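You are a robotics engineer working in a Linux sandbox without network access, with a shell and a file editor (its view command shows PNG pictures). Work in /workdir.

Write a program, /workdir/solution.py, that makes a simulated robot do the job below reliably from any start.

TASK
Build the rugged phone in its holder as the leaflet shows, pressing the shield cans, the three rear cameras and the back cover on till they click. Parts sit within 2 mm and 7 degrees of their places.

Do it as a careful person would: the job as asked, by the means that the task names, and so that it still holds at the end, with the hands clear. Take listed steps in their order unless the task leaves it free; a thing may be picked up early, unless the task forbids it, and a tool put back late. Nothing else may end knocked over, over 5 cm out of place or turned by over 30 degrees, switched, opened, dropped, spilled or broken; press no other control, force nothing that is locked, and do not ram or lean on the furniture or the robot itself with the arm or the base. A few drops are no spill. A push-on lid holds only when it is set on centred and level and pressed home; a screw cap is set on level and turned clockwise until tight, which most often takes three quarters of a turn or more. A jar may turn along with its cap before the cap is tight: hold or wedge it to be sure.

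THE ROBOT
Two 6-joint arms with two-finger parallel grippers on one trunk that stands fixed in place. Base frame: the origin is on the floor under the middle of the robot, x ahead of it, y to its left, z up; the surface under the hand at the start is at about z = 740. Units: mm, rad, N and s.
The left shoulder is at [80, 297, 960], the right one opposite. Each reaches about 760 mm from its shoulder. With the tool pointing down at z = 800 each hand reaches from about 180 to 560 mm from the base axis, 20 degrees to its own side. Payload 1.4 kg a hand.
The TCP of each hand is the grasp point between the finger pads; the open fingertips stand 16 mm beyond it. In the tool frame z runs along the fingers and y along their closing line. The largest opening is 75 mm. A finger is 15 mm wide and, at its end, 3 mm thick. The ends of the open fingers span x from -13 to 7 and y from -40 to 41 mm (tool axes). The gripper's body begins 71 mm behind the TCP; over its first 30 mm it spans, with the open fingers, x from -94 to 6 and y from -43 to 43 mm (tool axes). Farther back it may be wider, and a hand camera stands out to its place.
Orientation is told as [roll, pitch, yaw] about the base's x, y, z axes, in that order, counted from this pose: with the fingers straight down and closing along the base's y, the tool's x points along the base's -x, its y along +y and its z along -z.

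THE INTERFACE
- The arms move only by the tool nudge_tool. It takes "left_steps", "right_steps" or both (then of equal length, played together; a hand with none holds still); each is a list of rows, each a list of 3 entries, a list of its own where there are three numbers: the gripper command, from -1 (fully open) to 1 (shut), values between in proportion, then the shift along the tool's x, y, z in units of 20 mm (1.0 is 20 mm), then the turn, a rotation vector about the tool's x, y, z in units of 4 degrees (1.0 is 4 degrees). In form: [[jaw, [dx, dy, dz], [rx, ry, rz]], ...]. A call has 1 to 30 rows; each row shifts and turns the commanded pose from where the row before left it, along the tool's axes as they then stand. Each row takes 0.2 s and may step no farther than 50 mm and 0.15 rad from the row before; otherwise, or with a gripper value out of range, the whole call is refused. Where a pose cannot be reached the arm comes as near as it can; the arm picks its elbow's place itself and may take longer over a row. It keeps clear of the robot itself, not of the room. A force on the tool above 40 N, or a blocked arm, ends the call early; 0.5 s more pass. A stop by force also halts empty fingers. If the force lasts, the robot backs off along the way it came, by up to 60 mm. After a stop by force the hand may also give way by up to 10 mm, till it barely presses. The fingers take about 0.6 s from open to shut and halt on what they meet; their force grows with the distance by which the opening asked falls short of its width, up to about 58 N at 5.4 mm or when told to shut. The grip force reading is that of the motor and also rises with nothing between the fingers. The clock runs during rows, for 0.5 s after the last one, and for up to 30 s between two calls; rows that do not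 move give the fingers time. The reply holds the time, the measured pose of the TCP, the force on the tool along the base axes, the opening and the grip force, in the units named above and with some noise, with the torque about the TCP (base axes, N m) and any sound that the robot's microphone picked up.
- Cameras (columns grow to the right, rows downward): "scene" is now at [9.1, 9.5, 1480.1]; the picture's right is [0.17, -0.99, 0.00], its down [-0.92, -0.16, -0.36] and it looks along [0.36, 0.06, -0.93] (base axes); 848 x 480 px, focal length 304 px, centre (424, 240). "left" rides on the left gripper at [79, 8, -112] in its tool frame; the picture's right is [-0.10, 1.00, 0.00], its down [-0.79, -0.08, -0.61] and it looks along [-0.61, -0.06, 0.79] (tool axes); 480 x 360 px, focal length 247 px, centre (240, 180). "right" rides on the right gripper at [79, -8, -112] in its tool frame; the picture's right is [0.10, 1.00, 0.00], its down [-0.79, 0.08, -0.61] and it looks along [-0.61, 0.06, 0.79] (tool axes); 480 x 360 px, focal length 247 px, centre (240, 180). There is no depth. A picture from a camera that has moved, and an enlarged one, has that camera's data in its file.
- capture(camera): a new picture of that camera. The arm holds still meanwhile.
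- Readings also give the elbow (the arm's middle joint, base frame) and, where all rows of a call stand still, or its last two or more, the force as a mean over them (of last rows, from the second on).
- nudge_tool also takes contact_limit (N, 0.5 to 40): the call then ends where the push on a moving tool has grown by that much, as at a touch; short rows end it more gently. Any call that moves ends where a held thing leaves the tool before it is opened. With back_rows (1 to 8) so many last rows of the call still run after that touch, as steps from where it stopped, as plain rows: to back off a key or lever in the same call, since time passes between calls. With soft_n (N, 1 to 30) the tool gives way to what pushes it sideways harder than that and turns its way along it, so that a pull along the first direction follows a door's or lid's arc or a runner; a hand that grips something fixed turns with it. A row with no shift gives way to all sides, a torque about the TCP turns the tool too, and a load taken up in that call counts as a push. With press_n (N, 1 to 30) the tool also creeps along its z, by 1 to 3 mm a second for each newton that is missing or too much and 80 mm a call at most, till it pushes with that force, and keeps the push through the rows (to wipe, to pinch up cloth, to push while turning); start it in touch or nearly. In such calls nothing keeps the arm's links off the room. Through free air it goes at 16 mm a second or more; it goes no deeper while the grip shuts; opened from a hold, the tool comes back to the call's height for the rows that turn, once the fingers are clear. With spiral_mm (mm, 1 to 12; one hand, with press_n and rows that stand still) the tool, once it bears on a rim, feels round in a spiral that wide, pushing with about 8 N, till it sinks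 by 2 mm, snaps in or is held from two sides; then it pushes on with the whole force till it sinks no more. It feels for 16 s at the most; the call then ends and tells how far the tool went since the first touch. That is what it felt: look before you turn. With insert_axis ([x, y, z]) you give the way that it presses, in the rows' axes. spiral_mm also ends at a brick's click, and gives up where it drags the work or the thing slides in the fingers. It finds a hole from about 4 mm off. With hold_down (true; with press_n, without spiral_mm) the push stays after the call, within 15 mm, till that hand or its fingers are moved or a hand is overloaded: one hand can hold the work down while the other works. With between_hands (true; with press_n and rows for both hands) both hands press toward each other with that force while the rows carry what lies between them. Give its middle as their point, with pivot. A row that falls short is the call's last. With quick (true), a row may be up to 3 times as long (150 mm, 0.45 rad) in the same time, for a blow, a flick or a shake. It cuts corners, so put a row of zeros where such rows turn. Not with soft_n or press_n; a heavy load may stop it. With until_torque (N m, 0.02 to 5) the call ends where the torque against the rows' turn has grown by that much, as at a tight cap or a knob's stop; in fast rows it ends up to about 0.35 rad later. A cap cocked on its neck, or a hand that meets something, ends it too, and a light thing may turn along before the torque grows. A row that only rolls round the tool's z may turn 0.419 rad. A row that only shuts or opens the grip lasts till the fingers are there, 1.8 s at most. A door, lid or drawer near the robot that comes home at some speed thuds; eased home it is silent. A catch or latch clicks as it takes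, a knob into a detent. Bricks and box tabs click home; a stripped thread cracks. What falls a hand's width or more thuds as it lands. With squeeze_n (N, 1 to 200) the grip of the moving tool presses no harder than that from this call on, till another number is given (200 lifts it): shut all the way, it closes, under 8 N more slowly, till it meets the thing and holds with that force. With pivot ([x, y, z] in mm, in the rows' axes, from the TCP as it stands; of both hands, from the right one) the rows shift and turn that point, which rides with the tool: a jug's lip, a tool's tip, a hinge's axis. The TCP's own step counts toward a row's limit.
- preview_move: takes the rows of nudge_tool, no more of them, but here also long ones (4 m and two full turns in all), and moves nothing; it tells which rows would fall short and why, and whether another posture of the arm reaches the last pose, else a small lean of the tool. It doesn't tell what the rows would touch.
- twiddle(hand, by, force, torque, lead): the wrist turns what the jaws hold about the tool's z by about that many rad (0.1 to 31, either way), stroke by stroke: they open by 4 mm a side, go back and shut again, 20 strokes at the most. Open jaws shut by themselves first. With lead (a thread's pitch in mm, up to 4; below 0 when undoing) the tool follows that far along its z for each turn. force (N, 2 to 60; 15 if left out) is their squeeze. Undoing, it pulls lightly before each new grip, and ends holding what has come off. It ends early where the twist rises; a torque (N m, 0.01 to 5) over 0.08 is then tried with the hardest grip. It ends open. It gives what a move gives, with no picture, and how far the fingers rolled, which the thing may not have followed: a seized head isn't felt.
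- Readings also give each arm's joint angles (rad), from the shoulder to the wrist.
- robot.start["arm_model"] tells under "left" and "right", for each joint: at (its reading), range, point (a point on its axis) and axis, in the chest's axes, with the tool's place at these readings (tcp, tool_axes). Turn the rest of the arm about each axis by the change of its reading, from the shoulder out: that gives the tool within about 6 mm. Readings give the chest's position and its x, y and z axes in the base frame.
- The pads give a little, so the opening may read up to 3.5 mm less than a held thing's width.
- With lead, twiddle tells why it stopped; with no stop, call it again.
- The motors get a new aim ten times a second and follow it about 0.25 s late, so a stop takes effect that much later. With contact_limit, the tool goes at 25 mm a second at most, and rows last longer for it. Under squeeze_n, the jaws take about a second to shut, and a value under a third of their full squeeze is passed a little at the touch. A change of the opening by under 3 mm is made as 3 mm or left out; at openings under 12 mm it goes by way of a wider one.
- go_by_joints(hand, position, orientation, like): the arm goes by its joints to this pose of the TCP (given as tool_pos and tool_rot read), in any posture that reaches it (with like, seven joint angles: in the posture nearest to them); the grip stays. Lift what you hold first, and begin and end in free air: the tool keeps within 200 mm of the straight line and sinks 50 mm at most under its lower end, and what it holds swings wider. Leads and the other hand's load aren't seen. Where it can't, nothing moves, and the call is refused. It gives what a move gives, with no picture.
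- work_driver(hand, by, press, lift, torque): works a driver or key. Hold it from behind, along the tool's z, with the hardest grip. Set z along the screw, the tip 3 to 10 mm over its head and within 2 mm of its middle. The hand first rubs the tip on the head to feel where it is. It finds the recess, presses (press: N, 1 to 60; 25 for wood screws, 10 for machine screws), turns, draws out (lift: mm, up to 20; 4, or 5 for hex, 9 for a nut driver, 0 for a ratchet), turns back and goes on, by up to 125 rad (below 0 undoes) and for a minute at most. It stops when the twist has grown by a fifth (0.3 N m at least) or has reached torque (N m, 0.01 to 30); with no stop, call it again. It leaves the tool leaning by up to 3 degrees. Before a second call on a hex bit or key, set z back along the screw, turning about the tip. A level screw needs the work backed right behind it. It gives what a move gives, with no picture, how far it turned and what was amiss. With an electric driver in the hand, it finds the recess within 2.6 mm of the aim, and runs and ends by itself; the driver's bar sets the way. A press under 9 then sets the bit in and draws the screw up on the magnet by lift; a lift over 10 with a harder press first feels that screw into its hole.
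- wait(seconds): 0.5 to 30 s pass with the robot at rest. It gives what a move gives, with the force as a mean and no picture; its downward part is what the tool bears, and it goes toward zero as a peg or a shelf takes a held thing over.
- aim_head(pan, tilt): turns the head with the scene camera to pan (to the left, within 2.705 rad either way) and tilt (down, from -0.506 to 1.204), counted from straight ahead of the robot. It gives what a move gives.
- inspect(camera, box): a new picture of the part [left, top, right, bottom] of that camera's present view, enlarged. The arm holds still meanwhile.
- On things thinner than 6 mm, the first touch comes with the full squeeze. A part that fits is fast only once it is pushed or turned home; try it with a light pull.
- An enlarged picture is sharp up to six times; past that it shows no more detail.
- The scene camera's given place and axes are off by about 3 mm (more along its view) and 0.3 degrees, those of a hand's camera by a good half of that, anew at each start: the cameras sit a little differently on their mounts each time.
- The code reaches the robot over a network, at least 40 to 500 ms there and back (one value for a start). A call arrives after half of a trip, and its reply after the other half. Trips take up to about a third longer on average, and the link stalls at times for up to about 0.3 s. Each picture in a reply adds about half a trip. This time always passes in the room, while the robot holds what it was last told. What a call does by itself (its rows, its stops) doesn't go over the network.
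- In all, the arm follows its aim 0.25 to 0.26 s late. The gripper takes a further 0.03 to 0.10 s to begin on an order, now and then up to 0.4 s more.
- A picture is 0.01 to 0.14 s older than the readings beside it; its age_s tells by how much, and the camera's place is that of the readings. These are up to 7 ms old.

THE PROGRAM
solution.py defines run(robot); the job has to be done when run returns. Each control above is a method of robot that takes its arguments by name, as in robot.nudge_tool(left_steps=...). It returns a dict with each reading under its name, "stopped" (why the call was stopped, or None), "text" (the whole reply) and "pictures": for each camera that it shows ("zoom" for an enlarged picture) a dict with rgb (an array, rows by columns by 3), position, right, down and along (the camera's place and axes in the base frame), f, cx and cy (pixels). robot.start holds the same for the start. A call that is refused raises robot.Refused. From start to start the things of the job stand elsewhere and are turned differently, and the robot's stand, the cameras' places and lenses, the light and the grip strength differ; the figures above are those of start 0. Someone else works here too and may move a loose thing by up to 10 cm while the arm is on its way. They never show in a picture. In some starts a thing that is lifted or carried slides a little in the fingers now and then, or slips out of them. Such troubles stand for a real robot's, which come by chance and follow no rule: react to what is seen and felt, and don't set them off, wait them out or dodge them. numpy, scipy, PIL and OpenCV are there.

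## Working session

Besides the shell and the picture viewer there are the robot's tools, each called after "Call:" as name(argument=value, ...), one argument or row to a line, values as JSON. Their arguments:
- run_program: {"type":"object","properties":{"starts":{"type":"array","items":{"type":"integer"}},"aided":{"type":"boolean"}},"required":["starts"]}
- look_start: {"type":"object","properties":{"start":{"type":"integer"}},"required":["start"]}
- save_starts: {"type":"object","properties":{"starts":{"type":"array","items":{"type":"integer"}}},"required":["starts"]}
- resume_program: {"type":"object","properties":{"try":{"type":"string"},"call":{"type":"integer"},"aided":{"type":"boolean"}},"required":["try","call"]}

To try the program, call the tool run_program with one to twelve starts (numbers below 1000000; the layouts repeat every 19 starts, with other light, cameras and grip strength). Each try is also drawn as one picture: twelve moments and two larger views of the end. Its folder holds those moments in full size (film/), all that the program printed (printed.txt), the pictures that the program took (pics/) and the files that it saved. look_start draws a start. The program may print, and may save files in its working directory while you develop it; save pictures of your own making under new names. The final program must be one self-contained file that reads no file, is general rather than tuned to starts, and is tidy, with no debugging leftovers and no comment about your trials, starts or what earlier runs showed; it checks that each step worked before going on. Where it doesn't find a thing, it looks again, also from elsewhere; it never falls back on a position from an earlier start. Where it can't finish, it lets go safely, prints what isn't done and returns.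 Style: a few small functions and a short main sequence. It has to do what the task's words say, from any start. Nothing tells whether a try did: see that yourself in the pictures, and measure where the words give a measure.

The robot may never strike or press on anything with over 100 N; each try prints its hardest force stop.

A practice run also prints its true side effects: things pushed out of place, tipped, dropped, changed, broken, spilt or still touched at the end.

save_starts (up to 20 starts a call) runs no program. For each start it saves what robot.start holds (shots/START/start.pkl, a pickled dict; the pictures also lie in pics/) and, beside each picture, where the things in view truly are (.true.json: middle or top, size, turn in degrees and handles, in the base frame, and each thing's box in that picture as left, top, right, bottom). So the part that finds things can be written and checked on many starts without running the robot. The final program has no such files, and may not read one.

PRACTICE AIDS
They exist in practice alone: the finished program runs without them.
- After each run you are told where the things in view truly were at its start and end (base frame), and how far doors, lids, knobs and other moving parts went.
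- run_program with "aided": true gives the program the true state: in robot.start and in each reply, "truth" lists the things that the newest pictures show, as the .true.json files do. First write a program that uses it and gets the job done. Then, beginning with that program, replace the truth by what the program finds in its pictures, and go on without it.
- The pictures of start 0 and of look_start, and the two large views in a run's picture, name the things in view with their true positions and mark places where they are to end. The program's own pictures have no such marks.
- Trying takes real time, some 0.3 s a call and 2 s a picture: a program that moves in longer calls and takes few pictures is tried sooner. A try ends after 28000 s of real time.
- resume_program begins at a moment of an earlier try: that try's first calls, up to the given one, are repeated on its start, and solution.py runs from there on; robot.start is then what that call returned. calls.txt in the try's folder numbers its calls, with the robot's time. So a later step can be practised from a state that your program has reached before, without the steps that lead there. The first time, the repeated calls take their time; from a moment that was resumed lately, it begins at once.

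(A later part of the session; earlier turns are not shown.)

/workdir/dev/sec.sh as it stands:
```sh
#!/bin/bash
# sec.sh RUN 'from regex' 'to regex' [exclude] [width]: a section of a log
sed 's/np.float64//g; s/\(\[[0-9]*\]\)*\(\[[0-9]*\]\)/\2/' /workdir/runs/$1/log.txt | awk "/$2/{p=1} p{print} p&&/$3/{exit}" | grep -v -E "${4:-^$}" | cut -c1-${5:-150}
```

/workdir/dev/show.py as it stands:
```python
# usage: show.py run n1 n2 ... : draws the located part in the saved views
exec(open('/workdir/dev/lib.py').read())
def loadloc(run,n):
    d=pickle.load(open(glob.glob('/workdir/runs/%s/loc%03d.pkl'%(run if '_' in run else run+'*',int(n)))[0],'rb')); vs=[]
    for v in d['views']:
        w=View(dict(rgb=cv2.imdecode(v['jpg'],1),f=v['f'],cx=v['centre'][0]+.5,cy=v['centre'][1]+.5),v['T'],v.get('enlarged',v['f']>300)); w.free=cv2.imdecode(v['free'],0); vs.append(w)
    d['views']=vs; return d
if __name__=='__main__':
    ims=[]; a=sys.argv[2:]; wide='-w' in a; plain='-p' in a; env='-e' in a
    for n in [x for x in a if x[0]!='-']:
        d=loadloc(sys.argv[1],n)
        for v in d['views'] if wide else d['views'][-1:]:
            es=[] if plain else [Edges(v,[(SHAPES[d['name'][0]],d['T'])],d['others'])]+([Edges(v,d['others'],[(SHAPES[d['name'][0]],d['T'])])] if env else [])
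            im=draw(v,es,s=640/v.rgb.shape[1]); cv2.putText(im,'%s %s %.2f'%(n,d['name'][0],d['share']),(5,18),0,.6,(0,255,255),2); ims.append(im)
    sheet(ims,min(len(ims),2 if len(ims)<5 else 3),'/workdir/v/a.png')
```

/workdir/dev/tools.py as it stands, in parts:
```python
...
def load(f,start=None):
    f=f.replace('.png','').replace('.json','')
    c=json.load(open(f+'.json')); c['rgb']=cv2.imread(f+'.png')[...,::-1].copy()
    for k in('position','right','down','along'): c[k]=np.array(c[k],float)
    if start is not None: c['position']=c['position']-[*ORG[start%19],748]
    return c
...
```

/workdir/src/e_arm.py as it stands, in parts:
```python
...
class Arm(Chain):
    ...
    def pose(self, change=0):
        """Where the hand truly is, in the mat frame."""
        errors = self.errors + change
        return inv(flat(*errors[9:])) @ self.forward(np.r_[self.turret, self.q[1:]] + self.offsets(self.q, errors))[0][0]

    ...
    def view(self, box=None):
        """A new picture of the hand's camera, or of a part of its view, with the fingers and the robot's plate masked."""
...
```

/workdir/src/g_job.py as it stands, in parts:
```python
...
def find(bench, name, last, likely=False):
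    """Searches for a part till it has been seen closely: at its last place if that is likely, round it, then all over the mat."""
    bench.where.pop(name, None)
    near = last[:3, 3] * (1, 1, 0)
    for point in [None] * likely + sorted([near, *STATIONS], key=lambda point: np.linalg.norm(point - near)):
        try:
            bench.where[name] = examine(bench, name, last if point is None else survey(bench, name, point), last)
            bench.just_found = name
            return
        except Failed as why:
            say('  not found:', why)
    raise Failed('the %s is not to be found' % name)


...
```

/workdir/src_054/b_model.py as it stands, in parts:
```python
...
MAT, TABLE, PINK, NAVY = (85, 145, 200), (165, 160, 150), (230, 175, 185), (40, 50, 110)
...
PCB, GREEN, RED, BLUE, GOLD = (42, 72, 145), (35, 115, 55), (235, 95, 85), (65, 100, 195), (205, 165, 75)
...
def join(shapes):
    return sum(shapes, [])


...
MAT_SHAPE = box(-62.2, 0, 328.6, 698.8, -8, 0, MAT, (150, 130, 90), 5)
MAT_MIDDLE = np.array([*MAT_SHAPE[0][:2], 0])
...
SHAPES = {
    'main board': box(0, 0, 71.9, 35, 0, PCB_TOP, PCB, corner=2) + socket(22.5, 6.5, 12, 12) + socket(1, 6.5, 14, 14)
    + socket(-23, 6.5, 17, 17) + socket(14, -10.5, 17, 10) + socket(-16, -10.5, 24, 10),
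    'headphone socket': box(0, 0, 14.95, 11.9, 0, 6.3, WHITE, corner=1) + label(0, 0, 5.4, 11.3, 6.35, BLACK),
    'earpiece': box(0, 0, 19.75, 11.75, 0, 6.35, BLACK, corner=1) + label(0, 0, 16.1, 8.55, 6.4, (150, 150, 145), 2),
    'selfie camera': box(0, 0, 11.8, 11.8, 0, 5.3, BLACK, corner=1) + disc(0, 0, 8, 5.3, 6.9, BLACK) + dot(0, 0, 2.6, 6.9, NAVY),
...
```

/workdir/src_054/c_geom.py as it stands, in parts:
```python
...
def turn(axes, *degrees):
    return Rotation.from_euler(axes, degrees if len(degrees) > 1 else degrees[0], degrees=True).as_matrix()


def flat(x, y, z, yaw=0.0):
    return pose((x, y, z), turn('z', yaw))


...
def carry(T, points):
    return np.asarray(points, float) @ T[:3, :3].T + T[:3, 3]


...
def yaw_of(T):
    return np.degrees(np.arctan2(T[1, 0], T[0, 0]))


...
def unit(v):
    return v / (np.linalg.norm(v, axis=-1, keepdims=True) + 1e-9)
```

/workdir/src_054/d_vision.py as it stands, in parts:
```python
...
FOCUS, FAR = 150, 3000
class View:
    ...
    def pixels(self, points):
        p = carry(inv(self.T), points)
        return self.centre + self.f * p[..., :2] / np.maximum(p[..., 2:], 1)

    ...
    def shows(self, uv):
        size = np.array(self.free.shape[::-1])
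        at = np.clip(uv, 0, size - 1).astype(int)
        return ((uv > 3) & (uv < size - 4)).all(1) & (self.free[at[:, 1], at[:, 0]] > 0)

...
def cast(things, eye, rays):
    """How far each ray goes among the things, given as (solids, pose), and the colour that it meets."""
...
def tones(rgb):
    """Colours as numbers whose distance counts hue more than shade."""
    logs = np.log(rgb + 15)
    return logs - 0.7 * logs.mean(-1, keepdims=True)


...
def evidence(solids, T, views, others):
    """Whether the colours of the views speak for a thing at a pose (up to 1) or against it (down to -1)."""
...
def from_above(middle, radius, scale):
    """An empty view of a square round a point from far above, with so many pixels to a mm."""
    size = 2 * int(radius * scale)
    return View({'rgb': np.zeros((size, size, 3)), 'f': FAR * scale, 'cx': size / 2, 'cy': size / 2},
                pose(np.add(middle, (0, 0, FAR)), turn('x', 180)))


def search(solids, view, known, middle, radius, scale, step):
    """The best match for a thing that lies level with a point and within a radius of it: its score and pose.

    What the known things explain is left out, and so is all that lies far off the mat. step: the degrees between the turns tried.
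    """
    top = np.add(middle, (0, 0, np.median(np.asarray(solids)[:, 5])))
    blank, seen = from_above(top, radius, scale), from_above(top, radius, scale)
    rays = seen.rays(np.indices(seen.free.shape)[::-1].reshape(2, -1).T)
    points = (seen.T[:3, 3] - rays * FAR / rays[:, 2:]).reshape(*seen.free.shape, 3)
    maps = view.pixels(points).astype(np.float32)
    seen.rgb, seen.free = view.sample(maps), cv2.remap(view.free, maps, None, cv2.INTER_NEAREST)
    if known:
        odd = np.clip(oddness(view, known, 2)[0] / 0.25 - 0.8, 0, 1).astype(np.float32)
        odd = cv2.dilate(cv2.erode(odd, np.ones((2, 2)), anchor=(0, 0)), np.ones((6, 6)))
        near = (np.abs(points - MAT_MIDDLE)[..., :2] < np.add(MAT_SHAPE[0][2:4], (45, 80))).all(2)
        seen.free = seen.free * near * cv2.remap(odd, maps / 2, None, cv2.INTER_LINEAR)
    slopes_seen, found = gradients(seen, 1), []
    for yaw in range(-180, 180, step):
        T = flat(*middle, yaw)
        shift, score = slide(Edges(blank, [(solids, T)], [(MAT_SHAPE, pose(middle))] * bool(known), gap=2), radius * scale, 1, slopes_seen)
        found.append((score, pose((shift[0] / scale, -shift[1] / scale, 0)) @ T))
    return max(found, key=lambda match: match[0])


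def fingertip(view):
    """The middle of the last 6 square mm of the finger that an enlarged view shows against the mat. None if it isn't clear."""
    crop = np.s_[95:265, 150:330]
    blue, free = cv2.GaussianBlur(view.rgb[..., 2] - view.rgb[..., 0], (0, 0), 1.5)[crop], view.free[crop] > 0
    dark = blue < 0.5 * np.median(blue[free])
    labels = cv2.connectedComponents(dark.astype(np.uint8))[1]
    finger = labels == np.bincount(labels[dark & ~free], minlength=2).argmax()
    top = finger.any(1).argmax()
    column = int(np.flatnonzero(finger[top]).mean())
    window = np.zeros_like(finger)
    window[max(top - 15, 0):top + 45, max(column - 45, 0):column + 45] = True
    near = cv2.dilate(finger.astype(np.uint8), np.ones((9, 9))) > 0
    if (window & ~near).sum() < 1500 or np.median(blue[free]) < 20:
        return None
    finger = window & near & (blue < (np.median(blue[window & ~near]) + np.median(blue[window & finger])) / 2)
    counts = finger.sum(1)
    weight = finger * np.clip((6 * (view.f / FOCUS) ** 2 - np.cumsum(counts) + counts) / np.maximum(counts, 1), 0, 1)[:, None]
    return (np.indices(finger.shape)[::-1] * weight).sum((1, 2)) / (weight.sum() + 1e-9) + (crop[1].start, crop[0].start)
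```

```bash
cd /workdir; python3 dev/show.py 056_start74 92 110 97 -p
```

```text
Traceback (most recent call last):
  File "/workdir/dev/show.py", line 14, in <module>
    im=draw(v,es,s=640/v.rgb.shape[1]); cv2.putText(im,'%s %s %.2f'%(n,d['name'][0],d['share']),(5,18),0,.6,(0,255,255),2); ims.append(im)
                                                                                    ~^^^^^^^^^
KeyError: 'share'
```

View /workdir/v/a.png

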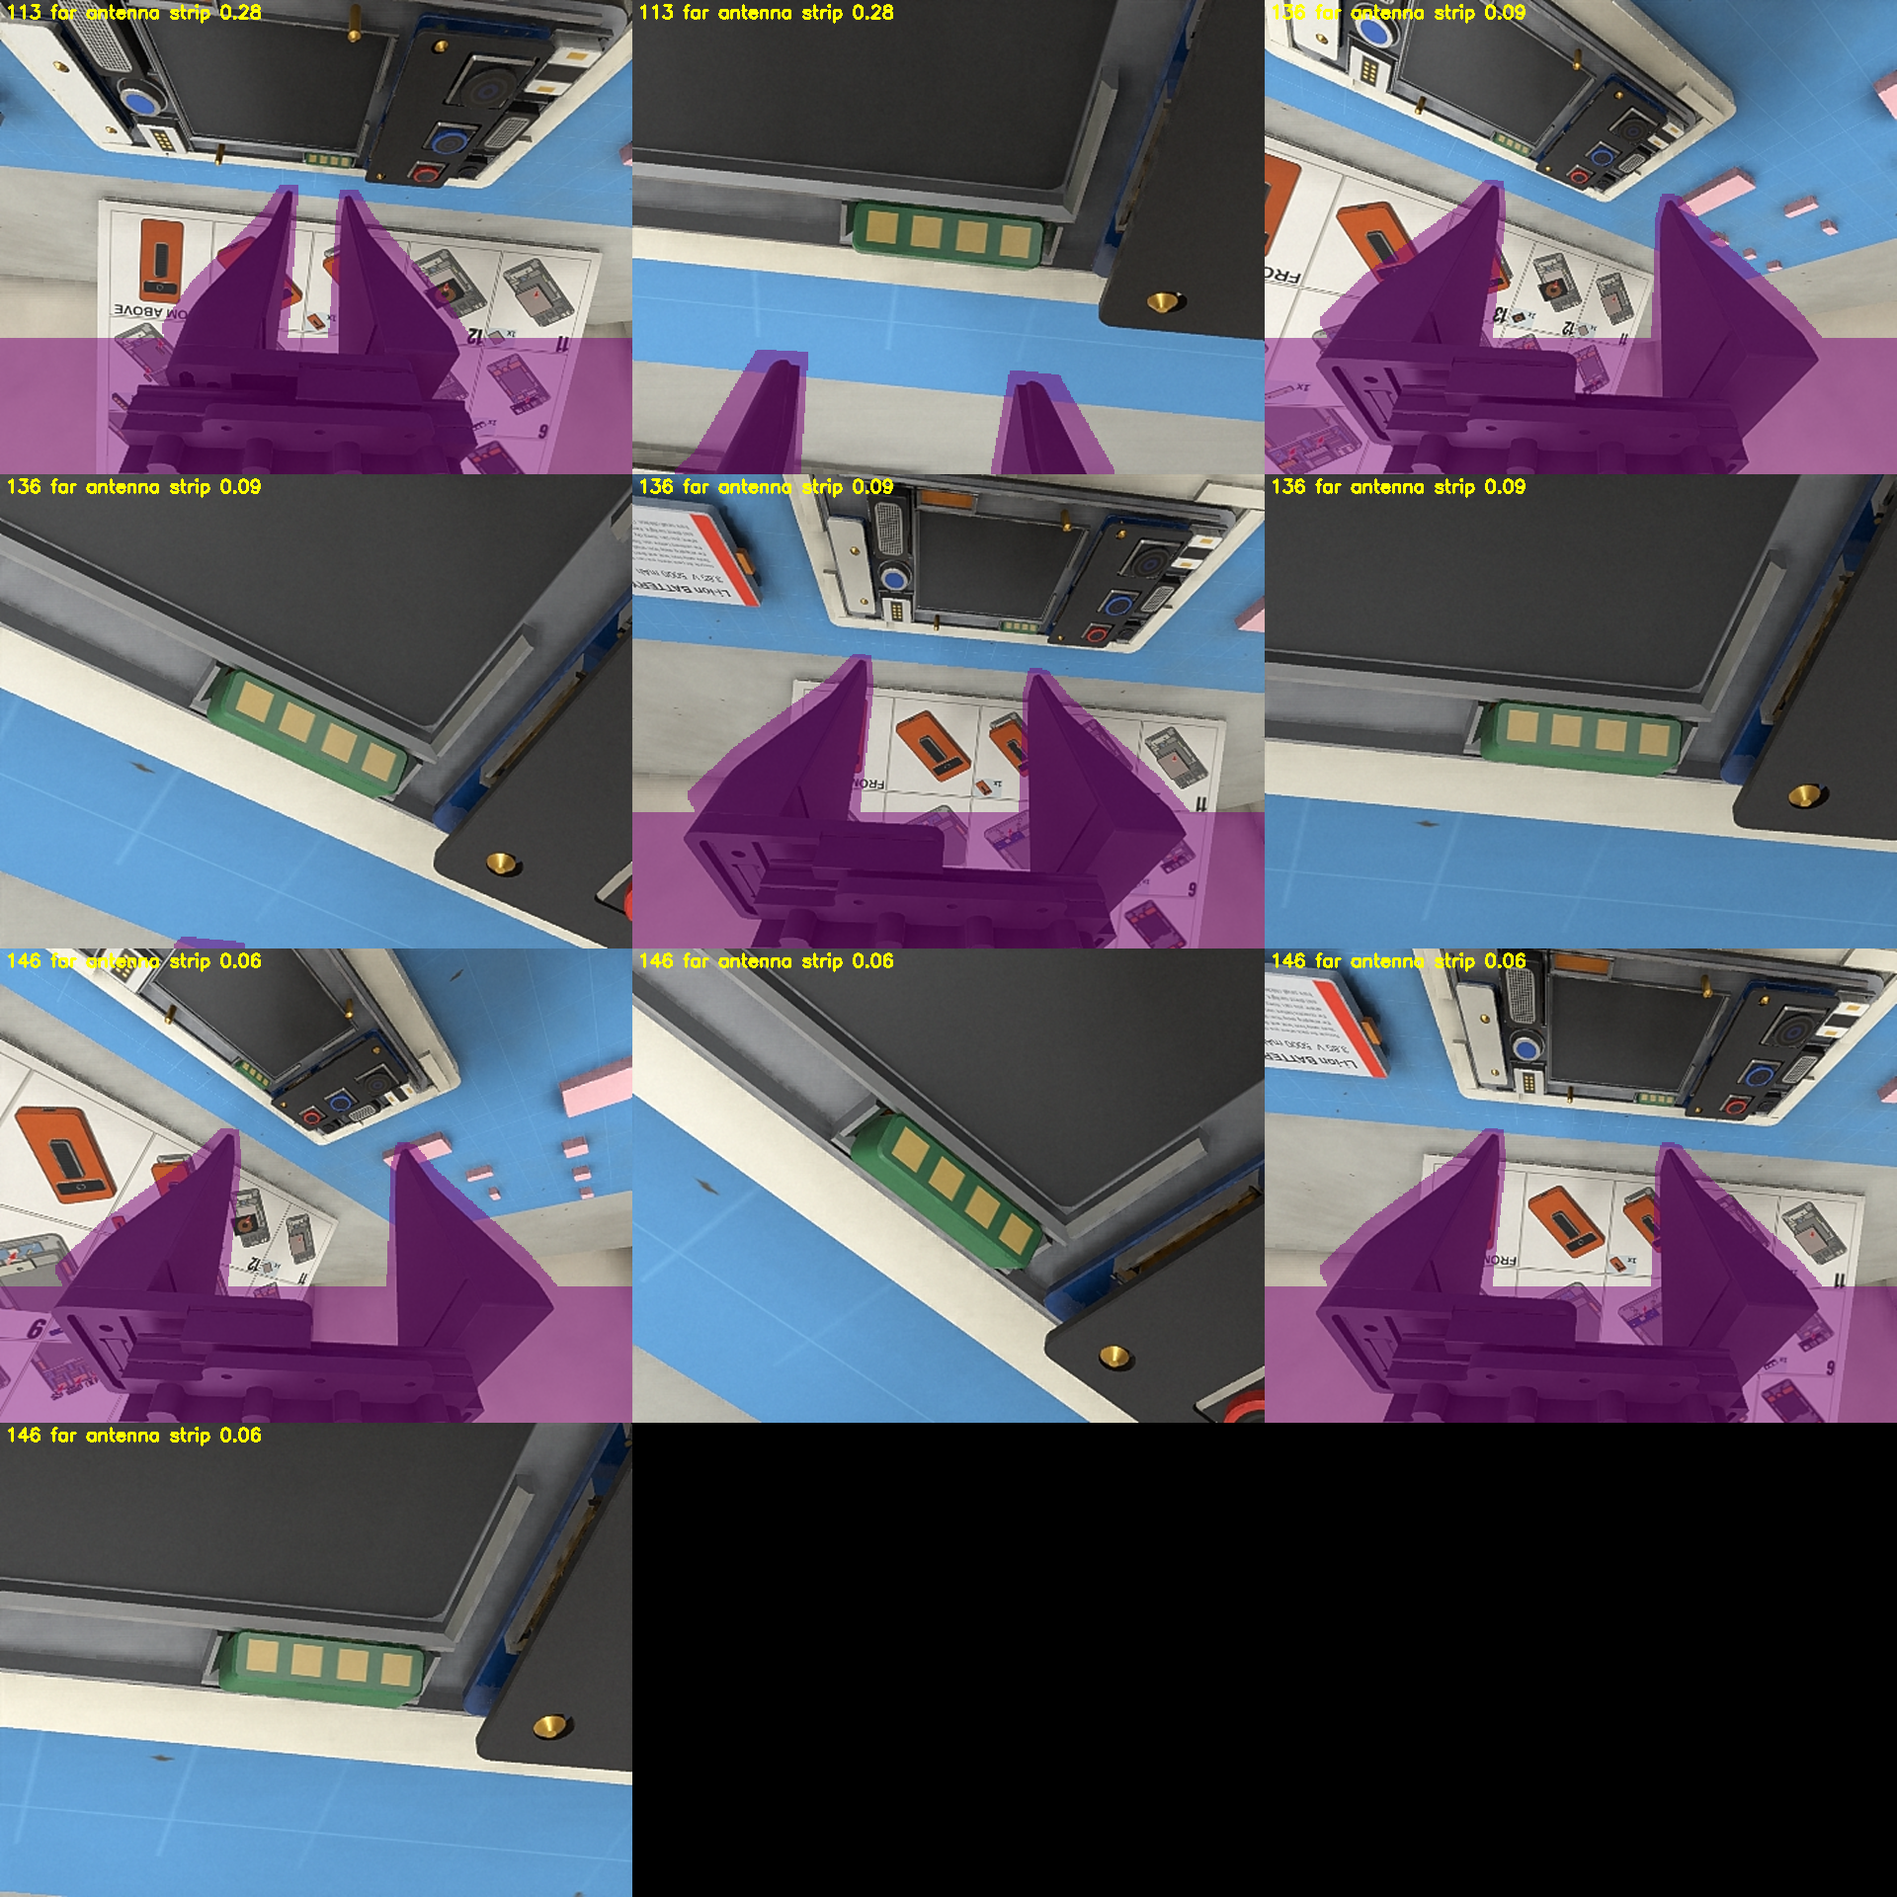

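```bash
cd /workdir; sed -i "s/d\['share'\]),(5,18)/d.get('share',0)),(5,18)/; s/s=640\//s=float(os.environ.get('S',560))\//" dev/show.py; sed -i '2i import os' dev/show.py; dev/sec.sh 056_start77 '^back cover' 'DONE back' 'xxx' 170 | head -36; python3 dev/show.py 056_start74 92 110 97 115 -p
```

```text
back cover right 0 20 cost 4.61 [(5.0), (5.0)]  clock 1728.1
[128]    see [0.77 0.76] 0.91 [-0.13  0.13 -0.01] [ 0.1 -0.   0. ]
    settle 0 [ 0.7  -1.36 14.23]
    settle 1 [ 0.24 -0.59 -0.63]
    settle 2 [-0.78 -0.4  -0.59]
[129]    see [0.76 0.76] 0.86 [-0.31 -2.23 -0.01] [-0.   0.1 -0.1]
    settle 0 [0.44 2.84 7.3 ]
    settle 1 [-0.85 -0.32 -0.64]
    settle 2 [-1.02 -0.43 -0.52]
[130]    see [0.76 0.75] 0.87 [-0.21 -1.97 -0.01] [-0.  0. -0.]
    settle 0 [0.74 2.29 7.36]
    settle 1 [-0.38 -0.37 -0.38]
[131]    see [0.8  0.78] 0.96 [ 0.09  0.36 -0.03] [ 0.  -0.1  0.1]
    settle 0 [-0.64 -0.97 -0.74]
    settle 1 [-1.27 -0.83 -0.6 ]
[132]    see [0.77 0.77] 0.99 [-0.09 -1.28 -0.03] [-0.  -0.1 -0.3]
    settle 0 [-0.93  0.3  -0.59]
  gripped 67.3 of 70.0 in hand [ 0.85 -0.33  0.59] [ 0.09 -0.29 -0.37]
    settle 0 [-1.32  0.24  1.54]
    settle 1 [-2.27 -2.02 -7.62]
    settle 2 [-0.82 -1.23 -0.81]
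    settle 3 [-0.3   0.76 -0.7 ]
  down 0 rim 12.2 2.3 [0.88 0.87] [ 0.98 -0.98  0.97] [ 0.  -0.1  0. ] F [-5.8 -2.5  0. ]  width 70.9
  released [0. 0. 0.] [ 0.42 -0.35  0.32] -0.1
[133]    see [0.94 0.88] 0.78 [-0.58  0.38 -0.34] [-0.1  0.2  0.1] | 0.85 [-0.7   0.37 -0.33] [-0.1  0.2  0.1]
  left [ 0.39 -0.61  0.86] [-0.1  0.2  0.2]
    settle 0 [ 0.79 -1.02  4.72]
    settle 1 [1.03 0.62 2.23]
    settle 2 [ 1.46 -0.96  4.04]
  on [ 1.74 -0.59  1.14] 
  press right 15 False [-7.  -3.2 -0.2]
    settle 0 [ 4.18 -3.15 10.37]
    settle 1 [0.86 0.16 1.63]
    settle 2 [ 0.93 -0.61  1.5 ]
  on [ 1.07 -0.14  1.62] 
  press right 22 True [-5.3 -1.4 -0.2]
```

View /workdir/v/a.png

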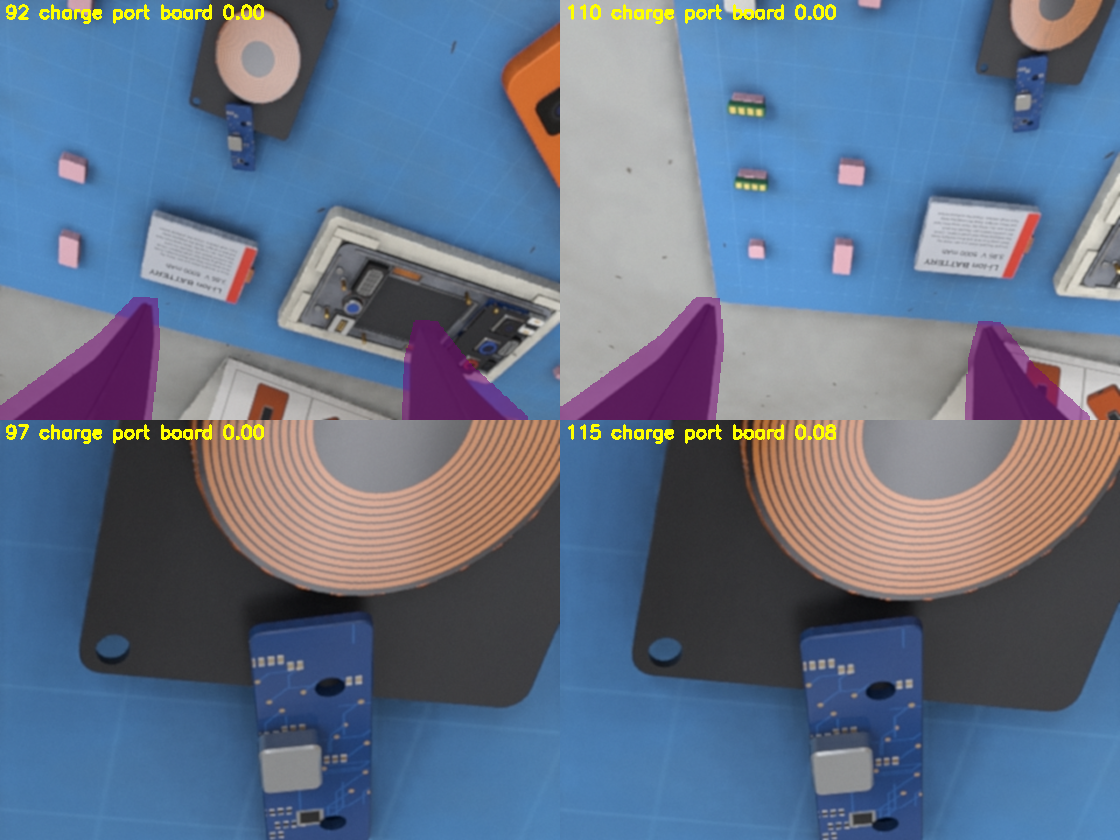

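```bash
cd /workdir; cat > dev/st4.py <<'E'
import re,sys,glob,numpy as np
np.set_printoptions(precision=1,suppress=True,linewidth=200)
P={};K={}
for f in sum((sorted(glob.glob('/workdir/runs/%s*/log.txt'%a)) for a in sys.argv[1:]),[]):
    held=False
    for l in open(f):
        l=re.sub(r'^(\[\d+\])+','',l.replace('np.float64',''))
        m=re.match(r'([a-z ]+) (left|right) (\d+) (-?\d+) cost',l)
        if m: name=m[1]; held=False; tag=f.split('/')[3][2:].replace('_start','/')+' %s%s/%s'%(m[2][0],m[3],m[4])
        if l.startswith('  gripped'): held=True
        if l.startswith('  released'): held=None
        if l.startswith('    settle') and int(l.split()[1])>0 and held is not None:
            v=np.array(re.findall(r'\[([-\d. e]+)\]',l)[0].split(),float); (P if held else K).setdefault(name,[]).append((v,tag))
for D in (P,K):
    a=np.array([v for k in D for v,t in D[k]]); print(len(a),np.percentile(a,(0.5,2,10,50,90,98,99.5),axis=0).T)
    for k in D:
        w=[(v,t) for v,t in D[k] if v[2]<-3.5]
        if w: print('  ',k,len(D[k]),'; '.join('%s %s'%(t,v) for v,t in w))
E
python3 dev/st4.py 054 055 056; dev/sec.sh 056_start68 'DONE charge port' 'DONE port guard' 'xxxx' 170 | head -22;  dev/sec.sh 056_start61 'DONE selfie' 'DONE small' 'settle|see|gripped|released' 130 | head -50
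```

```text
1193 [[-2.4 -2.  -1.1 -0.1  1.   1.7  2.2]
 [-2.3 -1.8 -1.  -0.   1.1  1.8  2.3]
 [-4.4 -3.2 -2.  -0.2  1.7  3.1  4.4]]
   medium camera 43 6/63 l270/15 [-1.   0.4 -3.7]
   small camera 47 4/34 l270/20 [ 0.2 -0.7 -4.2]; 4/34 l270/20 [ 0.8 -0.6 -4.2]
   vibration motor 59 6/72 r330/5 [-1.   0.3 -4. ]
   sim reader 62 6/73 r0/15 [-0.5  0.  -4.1]
   port guard 69 4/26 r0/5 [-0.4 -0.7 -5.3]; 5/58 r0/15 [-1.4 -1.3 -5.2]
   far antenna strip 66 5/40 r0/20 [ 0.  -0.  -3.9]
   battery 66 4/34 r90/10 [-1.1  1.8 -4.6]; 6/64 r90/20 [-1.4  1.3 -4.2]; 6/66 r90/35 [-0.6  1.3 -6.8]
   charging coil 50 4/30 r90/0 [ 0.1 -0.3 -3.5]
   back cover 106 4/21 r90/15 [ 0.7  0.6 -4. ]; 5/40 r0/15 [-3.2 -1.8 -5.9]; 5/40 r0/15 [-1.2  0.4 -4.4]; 6/77 r0/20 [-2.3 -2.  -7.6]
1458 [[-2.4 -1.7 -1.   0.   1.   1.6  2.1]
 [-2.3 -1.7 -1.   0.1  1.1  1.9  2.4]
 [-3.6 -2.1 -1.3 -0.1  1.1  2.4  3.3]]
   headphone socket 74 5/50 l0/20 [-1.8 -1.6 -3.7]
   earpiece 90 4/34 l270/10 [-2.4  0.3 -3.7]; 6/66 l270/5 [-2.3  0.8 -5.7]
   loudspeaker 86 5/58 r0/20 [-3.   0.1 -3.7]
   sim reader 82 5/50 r0/5 [ 0.4  0.3 -5.4]
   far antenna strip 104 6/77 r0/30 [-2.3  0.2 -4. ]
   battery 94 6/62 l270/25 [-2.  -1.4 -6.3]; 6/62 l270/25 [-1.  -2.5 -4.9]
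DONE charge port board 854
port guard right 0 5 cost 0.2 [(22.0), (12.0)]  clock 937.3
[75]    see [0.92 0.93] 0.97 [0.2  0.11 0.01] [ 0.  -0.1 -0.1]
    settle 0 [-2.11  1.5  12.79]
    settle 1 [-0.77  0.86  0.24]
[76]    see [0.96 0.96] 0.94 [ 0.05  0.01 -0.02] [ 0.  -0.1  0. ]
    settle 0 [-0.7   0.52 -0.05]
  gripped 12.9 of 14 in hand [ 0.43 -0.53 -0.03] [ 0.02 -0.16 -0.  ]
    settle 0 [ 2.82 -1.49  7.78]
    settle 1 [-1.63 -0.73  0.03]
    settle 2 [ 0.07  0.36 -0.75]
STOP stopped in row 16 (right hand): the force on the tool passed its limit at 40 N (the readings are from after the stop); the commanded pose is now the measured one [-0
FAILED port guard stopped in row 16 (right hand): the force on the tool passed its limit at 40 N (the readings are from after the stop); the commanded pose is now the mea
  laying aside port guard 0.22263450834879406 [  80. -160.    0.]
    settle 0 [-0.46  0.5   5.25]
    settle 1 [ 0.78 -1.49 -0.48]
    settle 2 [0.97 0.5  1.18]
  down 0 rim 0.0 1.7 [0.89 0.91] [-0.03  0.48 -1.02] [-0.1  0.2  0.2] F [0.4 0.4 0.7]  width 12.9
  released [0. 0. 0.] [ 1.71  0.45 -0.09] 0.1
[81]   examined port guard [0.94 0.03 0.78 0.03] [  80.45 -159.72   -0.49] -74.8 lean 0.5 evidence 0.63 ground [0. 0.]
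[82]   level 0.91 [  80.2  -159.81   -0.04] -74.9
AGAIN port guard [ 80.2  -85.71 -18.89] [ -0.3   0.2 -74.9]
DONE selfie camera 341
long shield can left 0 5 cost 0.2 [(22.0), (12.0)]  clock 398.0
  down 0 rim 2.5 2.3 [0.81 0.66] [-0.12  0.27  1.07] [-0.3  0.2  0.3] F [-2.2  1.3  1.6]  width 8.8
  left [0.19 0.08 1.21] [ 0.3 -0.9  0.4]
  on [-0.92 -0.17 -0.01] snapped
DONE long shield can 393
short shield can left 0 5 cost 0.2 [(22.0), (12.0)]  clock 462.4
  down 0 rim 1.4 2.3 [0.81 0.75] [-0.33  0.28  0.84] [-0.2  0.2  0. ] F [ 1.8 -0.5  2.5]  width 8.8
  left [0.15 0.16 1.23] [ 1.4 -0.8  0.9]
  on [-0.61  0.69  1.  ] 
  press left 15 True [-0.1  1.   1.8]
DONE short shield can 463
large camera left 270 5 cost 0.2 [(22.0), (12.0)]  clock 533.8
  down 0 rim 2.6 2.3 [0.75 0.65] [ 0.51 -1.12 -0.02] [-0.  -0.2  0. ] F [ 2.9 -0.6  2.3]  width 16.0
  left [ 0.34 -0.25  1.12] [0.6 0.4 0.9]
  on [-0.18 -0.04  1.31] 
  press left 15 True [-1.8  0.3  0.3]
DONE large camera 532
medium camera left 270 0 cost 0.69 [(22.0), (8.0)]  clock 623.0
  down 0 rim 1.4 2.3 [0.71 0.63] [ 0.09 -0.94 -0.17] [-0.2 -0.2  0.2] F [-1.8  1.1  2.5] snapped width 13.0
  left [ 0.   -0.21  0.01] [0.3 0.1 0.5]
DONE medium camera 582
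small camera left 0 5 cost 0.9 [(22.0), (5.0)]  clock 678.0
  down 0 rim 1.4 2.3 [0.75 0.67] [-1.09  0.43  0.48] [-0.2  0.3 -0. ] F [-2.2  1.5  1.2]  width 10.9
  left [-1.23  0.35  1.21] [-0.   1.3  0.3]
  on [0.55 0.45 1.79] 
  press left 15 False [-2.8  0.3  0.2]
  on [-1.09  0.2   0.99] 
  press left 22 False [ 3.  -1.4  1.3]
  on [0.5  0.52 0.58] 
  press left 29 False [ 2.5 -0.5  1.6]
  on [ 0.16 -0.97  0.9 ] 
STOP stopped in row 11 (left hand): the arm was blocked (hand on something outside); the commanded pose is now the measured one [ 
  press left 36 False [-3.3  0.6  2.3]
AGAIN small camera [-1.23  0.35  1.21] [-0.   1.3  0.3]
small camera left 270 5 cost 2.77 [(5.0), (8.0)]  clock 802.8
  down 0 rim 1.4 2.3 [0.69 0.61] [0.08 0.22 1.42] [-0.1  0.  -0.2] F [ 1.2 -0.7  0.9]  width 10.9
  left [0.2  0.15 1.22] [ 0.5 -1.  -0.1]
  on [0.71 0.09 1.53] 
  press left 15 True [-2.6  0.8 -0.8]
DONE small camera 792
```

```bash
cd /workdir; cat dev/lib.py; cat > dev/t50.py <<'E'
exec(open('/workdir/dev/show.py').read().split("if __name__")[0])
src=open('/workdir/src/d_vision.py').read(); a=src.index('def search'); b=src.index('def fingertip')
exec(src[a:b].replace('def search','def search2').replace("return max(found, key=lambda match: match[0])","return found,seen"))
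ims=[]
for n in (92,110,104):
    d=loadloc('056_start74',n); v=d['views'][0]; s=SHAPES[d['name'][0]]
    found,seen=search2(s,v,d['others'],*d['args'])
    t=time.time(); ev=[evidence(s,T,[v],d['others']) for _,T in found]; print(time.time()-t)
    for k in np.argsort([-(f[0]) for f in found])[:5]: print(n,round(found[k][0],2),round(ev[k],2),found[k][1][:2,3],round(yaw_of(found[k][1])))
    for k in np.argsort(ev)[::-1][:4]: print('  ev',round(found[k][0],2),round(ev[k],2),found[k][1][:2,3],round(yaw_of(found[k][1])))
    ims.append((seen.rgb*(0.35+0.65*seen.free[...,None]))[...,::-1].astype(np.uint8))
cv2.imwrite('/workdir/v/a.png',np.hstack(ims))
E
python3 dev/t50.py; grep -n -B2 -A3 'passed its limit' runs/056_start68/calls.txt | cut -c1-250 | head
```

```text
import glob,json,pickle,os,sys,time
for f in sorted(glob.glob('/workdir/src/[a-x]_*.py')): exec(compile(open(f).read(),f,'exec'))
np.set_printoptions(precision=2,suppress=True,linewidth=160)
ORG={0:(410,86),1:(560,-64),2:(510,-14),3:(410,-14),4:(460,86),5:(460,86),6:(510,-14),7:(460,86),8:(460,36),9:(510,86),10:(410,86),11:(460,-14),12:(560,136),13:(410,86),14:(510,36),15:(510,-14),16:(460,36),17:(510,136),18:(510,86)}
def loadpic(f):
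    f=f.replace('.png','').replace('.json','')
    c=json.load(open(f+'.json')); c['rgb']=cv2.imread(f+'.png')[...,::-1].copy(); return c
def loadview(f,start):
    c=loadpic(f); v=View(c,pose(-np.array([*ORG[start%19],748.]))@camera_pose(c)); v.name=f; return v
def kit_things(skip=()):
    return [(BOARD,np.eye(4)),(HOLDER,np.eye(4)),(FRAME,np.eye(4))]+[(SHAPES[n],flat(k[0],k[1],FOAM,k[4])) for n,k in KIT.items() if n in SHAPES and n not in skip and n!='camera bracket']
def draw(view,edges,s=2,reach=3):
    im=cv2.resize(view.rgb.astype(np.uint8)[...,::-1],None,fx=s,fy=s,interpolation=cv2.INTER_CUBIC)
    m=cv2.resize(view.free,im.shape[1::-1],interpolation=cv2.INTER_NEAREST)==0
    im[m]=im[m]//2+np.array([60,0,60],np.uint8)
    for e in edges:
        if not len(e.points): continue
        f,st=peaks(e.responses(reach),np.zeros(len(e.points)),1.0)
        for p,ok in zip(view.pixels(e.points),(st>.35)&(abs(f)<1.2)):
            cv2.circle(im,tuple(np.rint(((p+.5)*s-.5)*16).astype(int)),16,(0,255,0) if ok else (0,0,255),-1,cv2.LINE_AA,4)
    return im
def sheet(ims,cols,out):
    h=max(i.shape[0] for i in ims); w=max(i.shape[1] for i in ims)
    M=np.zeros((-(-len(ims)//cols)*h,cols*w,3),np.uint8)
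    for k,i in enumerate(ims): M[k//cols*h:k//cols*h+i.shape[0],k%cols*w:k%cols*w+i.shape[1]]=i
    cv2.imwrite(out,M)
def rectify(v,T,x0,x1,y0,y1,s=8,grid=5,gain=1.):
    # picture right = +x, up = +y in the frame T
    xs=np.arange(x0,x1,1/s)+.5/s; ys=np.arange(y1,y0,-1/s)-.5/s
    P=np.stack(np.broadcast_arrays(xs[None,:],ys[:,None],0.),-1)
    im=np.clip(v.sample(v.pixels(carry(T,P)))*gain,0,255).astype(np.uint8)[...,::-1].copy()
    for x in range(int(np.ceil(x0/grid))*grid,int(x1)+1,grid):
        for y in range(int(np.ceil(y0/grid))*grid,int(y1)+1,grid):
            cv2.circle(im,(int((x-x0)*s),int((y1-y)*s)),1,(0,255,0) if x%10 or y%10 else (0,0,255),-1)
        if x%10==0: cv2.putText(im,str(x),(int((x-x0)*s)-8,12),0,0.4,(0,255,255),1)
    for y in range(int(np.ceil(y0/10))*10,int(y1)+1,10): cv2.putText(im,str(y),(0,int((y1-y)*s)+4),0,0.4,(0,255,255),1)
    return im
def say(*a):
    if VERBOSE: print(*a)
VERBOSE=True
def brief(T):
    s=step_of(T); return '%s %s'%(s[:3],np.degrees(s[3:]).round(1))
1.7227513790130615
92 0.21 0.0 [ -90.6  -174.35] 90
92 0.2 -0.03 [ -91.37 -173.59] 78
92 0.2 -0.46 [ -88.29 -174.35] 102
92 0.2 0.0 [ -91.37 -175.12] 96
92 0.19 -0.0 [ -92.14 -154.35] 144
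  ev 0.18 0.1 [ -91.37 -172.82] 66
  ev 0.15 0.09 [ -73.68 -166.66] 36
  ev 0.18 0.07 [ -73.68 -166.66] 30
  ev 0.16 0.06 [ -89.83 -176.66] 54
1.4562318325042725
110 0.19 -0.05 [ -92.31 -170.77] 78
110 0.18 -0.02 [ -94.62 -180.77] 42
110 0.18 -0.03 [ -92.31 -170.77] 72
110 0.18 0.0 [ -91.54 -172.31] 90
110 0.18 0.0 [ -92.31 -171.54] 84
  ev 0.1 0.04 [-103.08 -172.31] 156
  ev 0.14 0.04 [ -73.85 -165.38] 18
  ev 0.16 0.03 [ -74.62 -164.62] 30
  ev 0.15 0.01 [ -75.38 -163.85] 36
1.703949213027954
104 0.25 -0.42 [-269.23  -73.08] -90
104 0.25 0.0 [-129.23   30.77] 60
104 0.23 0.0 [-149.23    1.54] 156
104 0.23 0.0 [-150.77    1.54] 150
104 0.23 -0.45 [-269.23 -215.38] 90
  ev 0.15 0.07 [ -87.69 -153.85] -42
  ev 0.15 0.06 [ -86.92 -153.85] 138
  ev 0.15 0.06 [ -88.46 -154.62] -48
  ev 0.19 0.06 [-128.46 -146.15] 0
```

View /workdir/v/a.png

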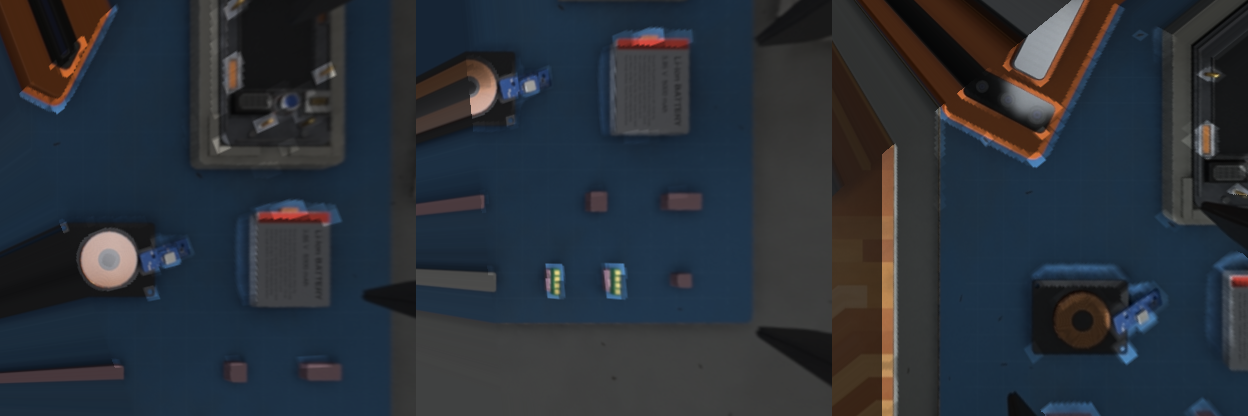

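```bash
cd /workdir; cat > dev/t51.py <<'E'
# regression set of surveys: which view holds which part, and where
exec(open('/workdir/dev/show.py').read().split("if __name__")[0])
import re
rows=[]
for d in sorted(sum((glob.glob('/workdir/runs/%s*'%a) for a in sys.argv[1:]),[])):
    pend=[]
    for l in open(d+'/log.txt'):
        l=l.replace('np.float64','')
        m=re.search(r'\[(\d+)\]  search ([a-z ]+) \[',l)
        if m: pend.append((int(m[1]),m[2]))
        m=re.search(r'examined ([a-z ]+) \[.*?\] \[(.*?)\] (\S+) lean',l)
        if m: ex=(m[1],np.array(m[2].split(),float),float(m[3])); fresh=True; continue
        if 'not found' in l: fresh=False; continue
        if pend and 'search' not in l and fresh:
            rows+=[(d.split('/')[-1],n,name,ex[1],ex[2]) for n,name in pend if name==ex[0]]; pend=[]
        fresh=False
    if 'start74' in d: rows+=[('056_start74',n,name,np.array([-77,-166,7.]),17) for n,name in pend]
pickle.dump(rows,open('/workdir/dev/surveys.pkl','wb')); print(len(rows),Counter(r[2] for r in rows))
E
sed -i 's/^    pend=\[\]$/    pend=[]; fresh=False/' dev/t51.py; python3 dev/t51.py 046 048 054 055 056
cat > dev/t52.py <<'E'
exec(open('/workdir/dev/show.py').read().split("if __name__")[0])
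def shades(view, things, step):
    uv = np.moveaxis(np.indices(view.free.shape)[::-1, ::step, ::step], 0, 2)
    depth, colour = cast(things, view.T[:3, 3], view.rays(uv.reshape(-1, 2)))
    seen, due, free = tones(cv2.blur(view.rgb, (3, 3))[::step, ::step]), tones(colour.reshape(*uv.shape[:2], 3)), view.free[::step, ::step] > 0
    known = free & (depth.reshape(free.shape) < FAR)
    return seen - np.median((seen - due)[known if known.any() else free], 0), due, free
def ground(view):
    rays = view.rays(np.indices(view.free.shape)[::-1].reshape(2, -1).T)
    return (view.T[:3, 3] - rays * FAR / rays[:, 2:]).reshape(*view.free.shape, 3)
def spot(solids, view, known, middle, K=0.6, E=0.1):
    solids=np.asarray(solids)
    top = np.add(middle, (0, 0, np.median(solids[:, 5])))
    points = ground(from_above(top, 160, 0.8))
    seen, due, free = shades(view, known, 2)
    absent = np.min([np.linalg.norm(seen - other, axis=2) for other in (tones(np.array(MAT)), *(np.roll(due, (a, b), (0, 1)) for a in (-2, 0, 2) for b in (-2, 0, 2)))], 0)
    maps = (view.pixels(points) / 2).astype(np.float32)
    near = (np.abs(points - MAT_MIDDLE)[..., :2] < np.add(MAT_SHAPE[0][2:4], (45, 80))).all(2)
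    size=np.abs(solids[:,:2]).max()*0+np.linalg.norm(np.abs(solids[:,:2])+solids[:,2:4],axis=1).max()+8
    small = from_above(top, size, 0.8)
    colour = cast([(solids, pose(middle))], small.T[:3, 3], unit(ground(small).reshape(-1,3) - small.T[:3,3]))
    inside=(colour[0]<1e4).reshape(small.free.shape); colour=colour[1].reshape(*small.free.shape,3)
    layers=[]
    for c in np.unique(colour[inside],axis=0):
        present = np.linalg.norm(seen - tones(c), axis=2)
        r = cv2.remap(((absent - present) / (absent + present + E) * free).astype(np.float32), maps, None, cv2.INTER_LINEAR) * near
        m = ((colour == c).all(2) & inside).astype(np.float32)
        layers.append((r.astype(np.float32), (m - K * cv2.GaussianBlur(m, (0, 0), 4)*~inside) / inside.sum()))
    found=[]; n=len(inside)
    for yaw in range(-180,180,6):
        M=cv2.getRotationMatrix2D(((n-1)/2,(n-1)/2),yaw,1)
        score=sum(cv2.filter2D(r,-1,cv2.warpAffine(m,M,(n,n)),borderType=cv2.BORDER_CONSTANT) for r,m in layers)
        _,best,_,(u,v)=cv2.minMaxLoc(score)
        found.append((best,flat(*points[v,u,:2],middle[2],yaw)))
    return max(found,key=lambda f:f[0])
if __name__=='__main__':
  rows=pickle.load(open('/workdir/dev/surveys.pkl','rb')); out={}
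  for run,n,name,p,yaw in rows:
    d=loadloc(run,n); v=d['views'][0]; s=SHAPES[name]
    vis=v.shows(v.pixels(p[None]))[0] and np.abs(p-d['args'][0])[:2].max()<150
    t=time.time(); sc,T=spot(s,v,d['others'],d['args'][0]); t=time.time()-t
    ray=p-v.T[:3,3]; pp=p-ray/ray[2]*p[2]
    err=np.linalg.norm((T[:3,3]-pp)[:2]); dy=(yaw_of(T)-yaw+90)%180-90
    out.setdefault((name,bool(vis),bool(err<8 and abs(dy)<15)),[]).append(round(sc,2))
    if vis and not(err<8 and abs(dy)<15) or name=='charge port board': print(run,n,name,vis,round(sc,2),T[:2,3],p,round(err),round(dy),round(t,1))
  for k in sorted(out): print(k,len(out[k]),np.percentile(out[k],(0,10,50,90,100)))
E
time python3 dev/t52.py
```

```text
135 Counter({'camera bracket': 79, 'back cover': 41, 'charge port board': 9, 'far antenna strip': 4, 'port guard': 1, 'battery': 1})
046_start38 60 camera bracket True 0.35 [-253.12   74.37] [-194.1   197.09    0.47] 136 20 0.3
048_start36 91 far antenna strip True 0.14 [130.65 103.89] [28.84 15.85 17.41] 126 -8 0.7
048_start47 3 back cover True 0.66 [-142.53   -3.13] [-182.65  -16.5    -0.55] 42 -4 0.6
055_start58 119 far antenna strip True 0.14 [-103.62  112.96] [32.82 13.6  15.89] 178 -48 0.6
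055_start58 125 far antenna strip True 0.14 [-66.88 229.37] [32.82 13.6  15.89] 252 -24 0.6
055_start58 131 far antenna strip True 0.14 [-109.38 -121.88] [32.82 13.6  15.89] 212 18 0.6
056_start61 10 camera bracket True 0.43 [-80.12 144.37] [-60.99 167.75   0.19] 30 8 0.2
056_start66 10 camera bracket True 0.52 [-170.12  183.12] [-160.36  270.91    0.13] 88 0 0.2
056_start74 92 charge port board True 0.08 [ -74.01 -165.36] [ -77. -166.    7.] 1 7 0.7
056_start74 98 charge port board True 0.13 [ -75.62 -168.13] [ -77. -166.    7.] 2 13 0.7
056_start74 104 charge port board True 0.06 [ -74.38 -169.38] [ -77. -166.    7.] 2 25 0.7
056_start74 110 charge port board True 0.06 [ -74.38 -164.38] [ -77. -166.    7.] 1 1 0.7
056_start74 116 charge port board True 0.05 [  -8.12 -251.88] [ -77. -166.    7.] 111 25 0.7
056_start74 122 charge port board False 0.06 [155.62 218.12] [ -77. -166.    7.] 454 73 0.7
056_start74 128 charge port board False 0.05 [-5.62 79.37] [ -77. -166.    7.] 263 -59 0.7
056_start74 134 charge port board False 0.06 [155.62 356.87] [ -77. -166.    7.] 579 73 0.7
056_start74 135 charge port board False 0.06 [-143.12  395.62] [ -77. -166.    7.] 573 31 0.7
('back cover', True, False) 1 [0.66 0.66 0.66 0.66 0.66]
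('back cover', True, True) 40 [0.43 0.49 0.63 0.69 0.71]
('battery', True, True) 1 [0.48 0.48 0.48 0.48 0.48]
('camera bracket', False, False) 30 [0.03 0.03 0.08 0.21 0.23]
('camera bracket', False, True) 5 [0.25 0.27 0.3  0.32 0.33]
('camera bracket', True, False) 3 [0.35 0.37 0.43 0.5  0.52]
('camera bracket', True, True) 41 [0.24 0.31 0.5  0.59 0.62]
('charge port board', False, False) 4 [0.05 0.05 0.06 0.06 0.06]
('charge port board', True, False) 2 [0.05 0.05 0.06 0.06 0.06]
('charge port board', True, True) 3 [0.06 0.06 0.08 0.12 0.13]
('far antenna strip', True, False) 4 [0.14 0.14 0.14 0.14 0.14]
('port guard', True, True) 1 [0.2 0.2 0.2 0.2 0.2]
real	0m54.159s
user	1m14.854s
sys	0m0.173s
```

```bash
cd /workdir; cat > dev/t53.py <<'E'
exec(open('/workdir/dev/t52.py').read().split("if __name__=='__main__':\n  rows")[0])
T=pose((-77,-166,6.5),turn('yz',17,17))
ims=[]
for n in (92,98,104,110,116):
    d=loadloc('056_start74',n); v=d['views'][0]
    seen,due,free=shades(v,d['others'],1)
    P=carry(T,[(x,y,1.45) for x in (-12,-8,8,12,16) for y in (-3,0,3)]); uv=v.pixels(P).round().astype(int)
    Q=v.pixels(np.array([(x,y,0) for x in (-70,-60,-50) for y in (-135,-200)])).round().astype(int)
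    try: print(n,v.rgb[uv[:,1],uv[:,0]].mean(0),v.rgb[Q[:,1],Q[:,0]].mean(0),'pcb-model',np.median(seen[uv[:,1],uv[:,0]],0)-tones(np.array(PCB)),'pcb-mat',np.median(seen[uv[:,1],uv[:,0]],0)-tones(np.array(MAT)),'mat-mat',np.median(seen[Q[:,1],Q[:,0]],0)-tones(np.array(MAT)))
    except Exception as e: print(e)
    c=v.pixels(T[:3,3]).astype(int); a=np.clip(np.linalg.norm(seen-due,axis=2)*500,0,255).astype(np.uint8)
    ims.append(np.vstack([v.rgb[...,::-1].astype(np.uint8),np.dstack([a]*3)]))
print(tones(np.array(PCB))-tones(np.array(MAT)))
cv2.imwrite('/workdir/v/a.png',np.hstack(ims[:3]))
E
python3 dev/t53.py
```

```text
92 [ 49.4  70.  111.2] [ 74.33 124.5  173.  ] pcb-model [ 0.14  0.05 -0.15] pcb-mat [-0.08 -0.21 -0.11] mat-mat [-0.01 -0.   -0.  ]
98 [ 57.2   84.13 134.33] [ 94.83 160.   220.5 ] pcb-model [ 0.13  0.07 -0.11] pcb-mat [-0.09 -0.19 -0.06] mat-mat [0.01 0.01 0.01]
104 [ 51.07  76.6  122.33] [ 79.17 135.   187.67] pcb-model [ 0.17  0.08 -0.14] pcb-mat [-0.05 -0.19 -0.1 ] mat-mat [ 0.    0.01 -0.  ]
110 [ 57.73  79.6  123.53] [ 83.17 137.5  190.17] pcb-model [ 0.15  0.07 -0.16] pcb-mat [-0.07 -0.19 -0.12] mat-mat [-0.  0.  0.]
116 [ 60.13  79.8  117.6 ] [ 75.33 124.5  173.17] pcb-model [ 0.18  0.06 -0.16] pcb-mat [-0.04 -0.21 -0.12] mat-mat [-0.01 -0.01 -0.01]
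[-0.22 -0.27  0.05]
```

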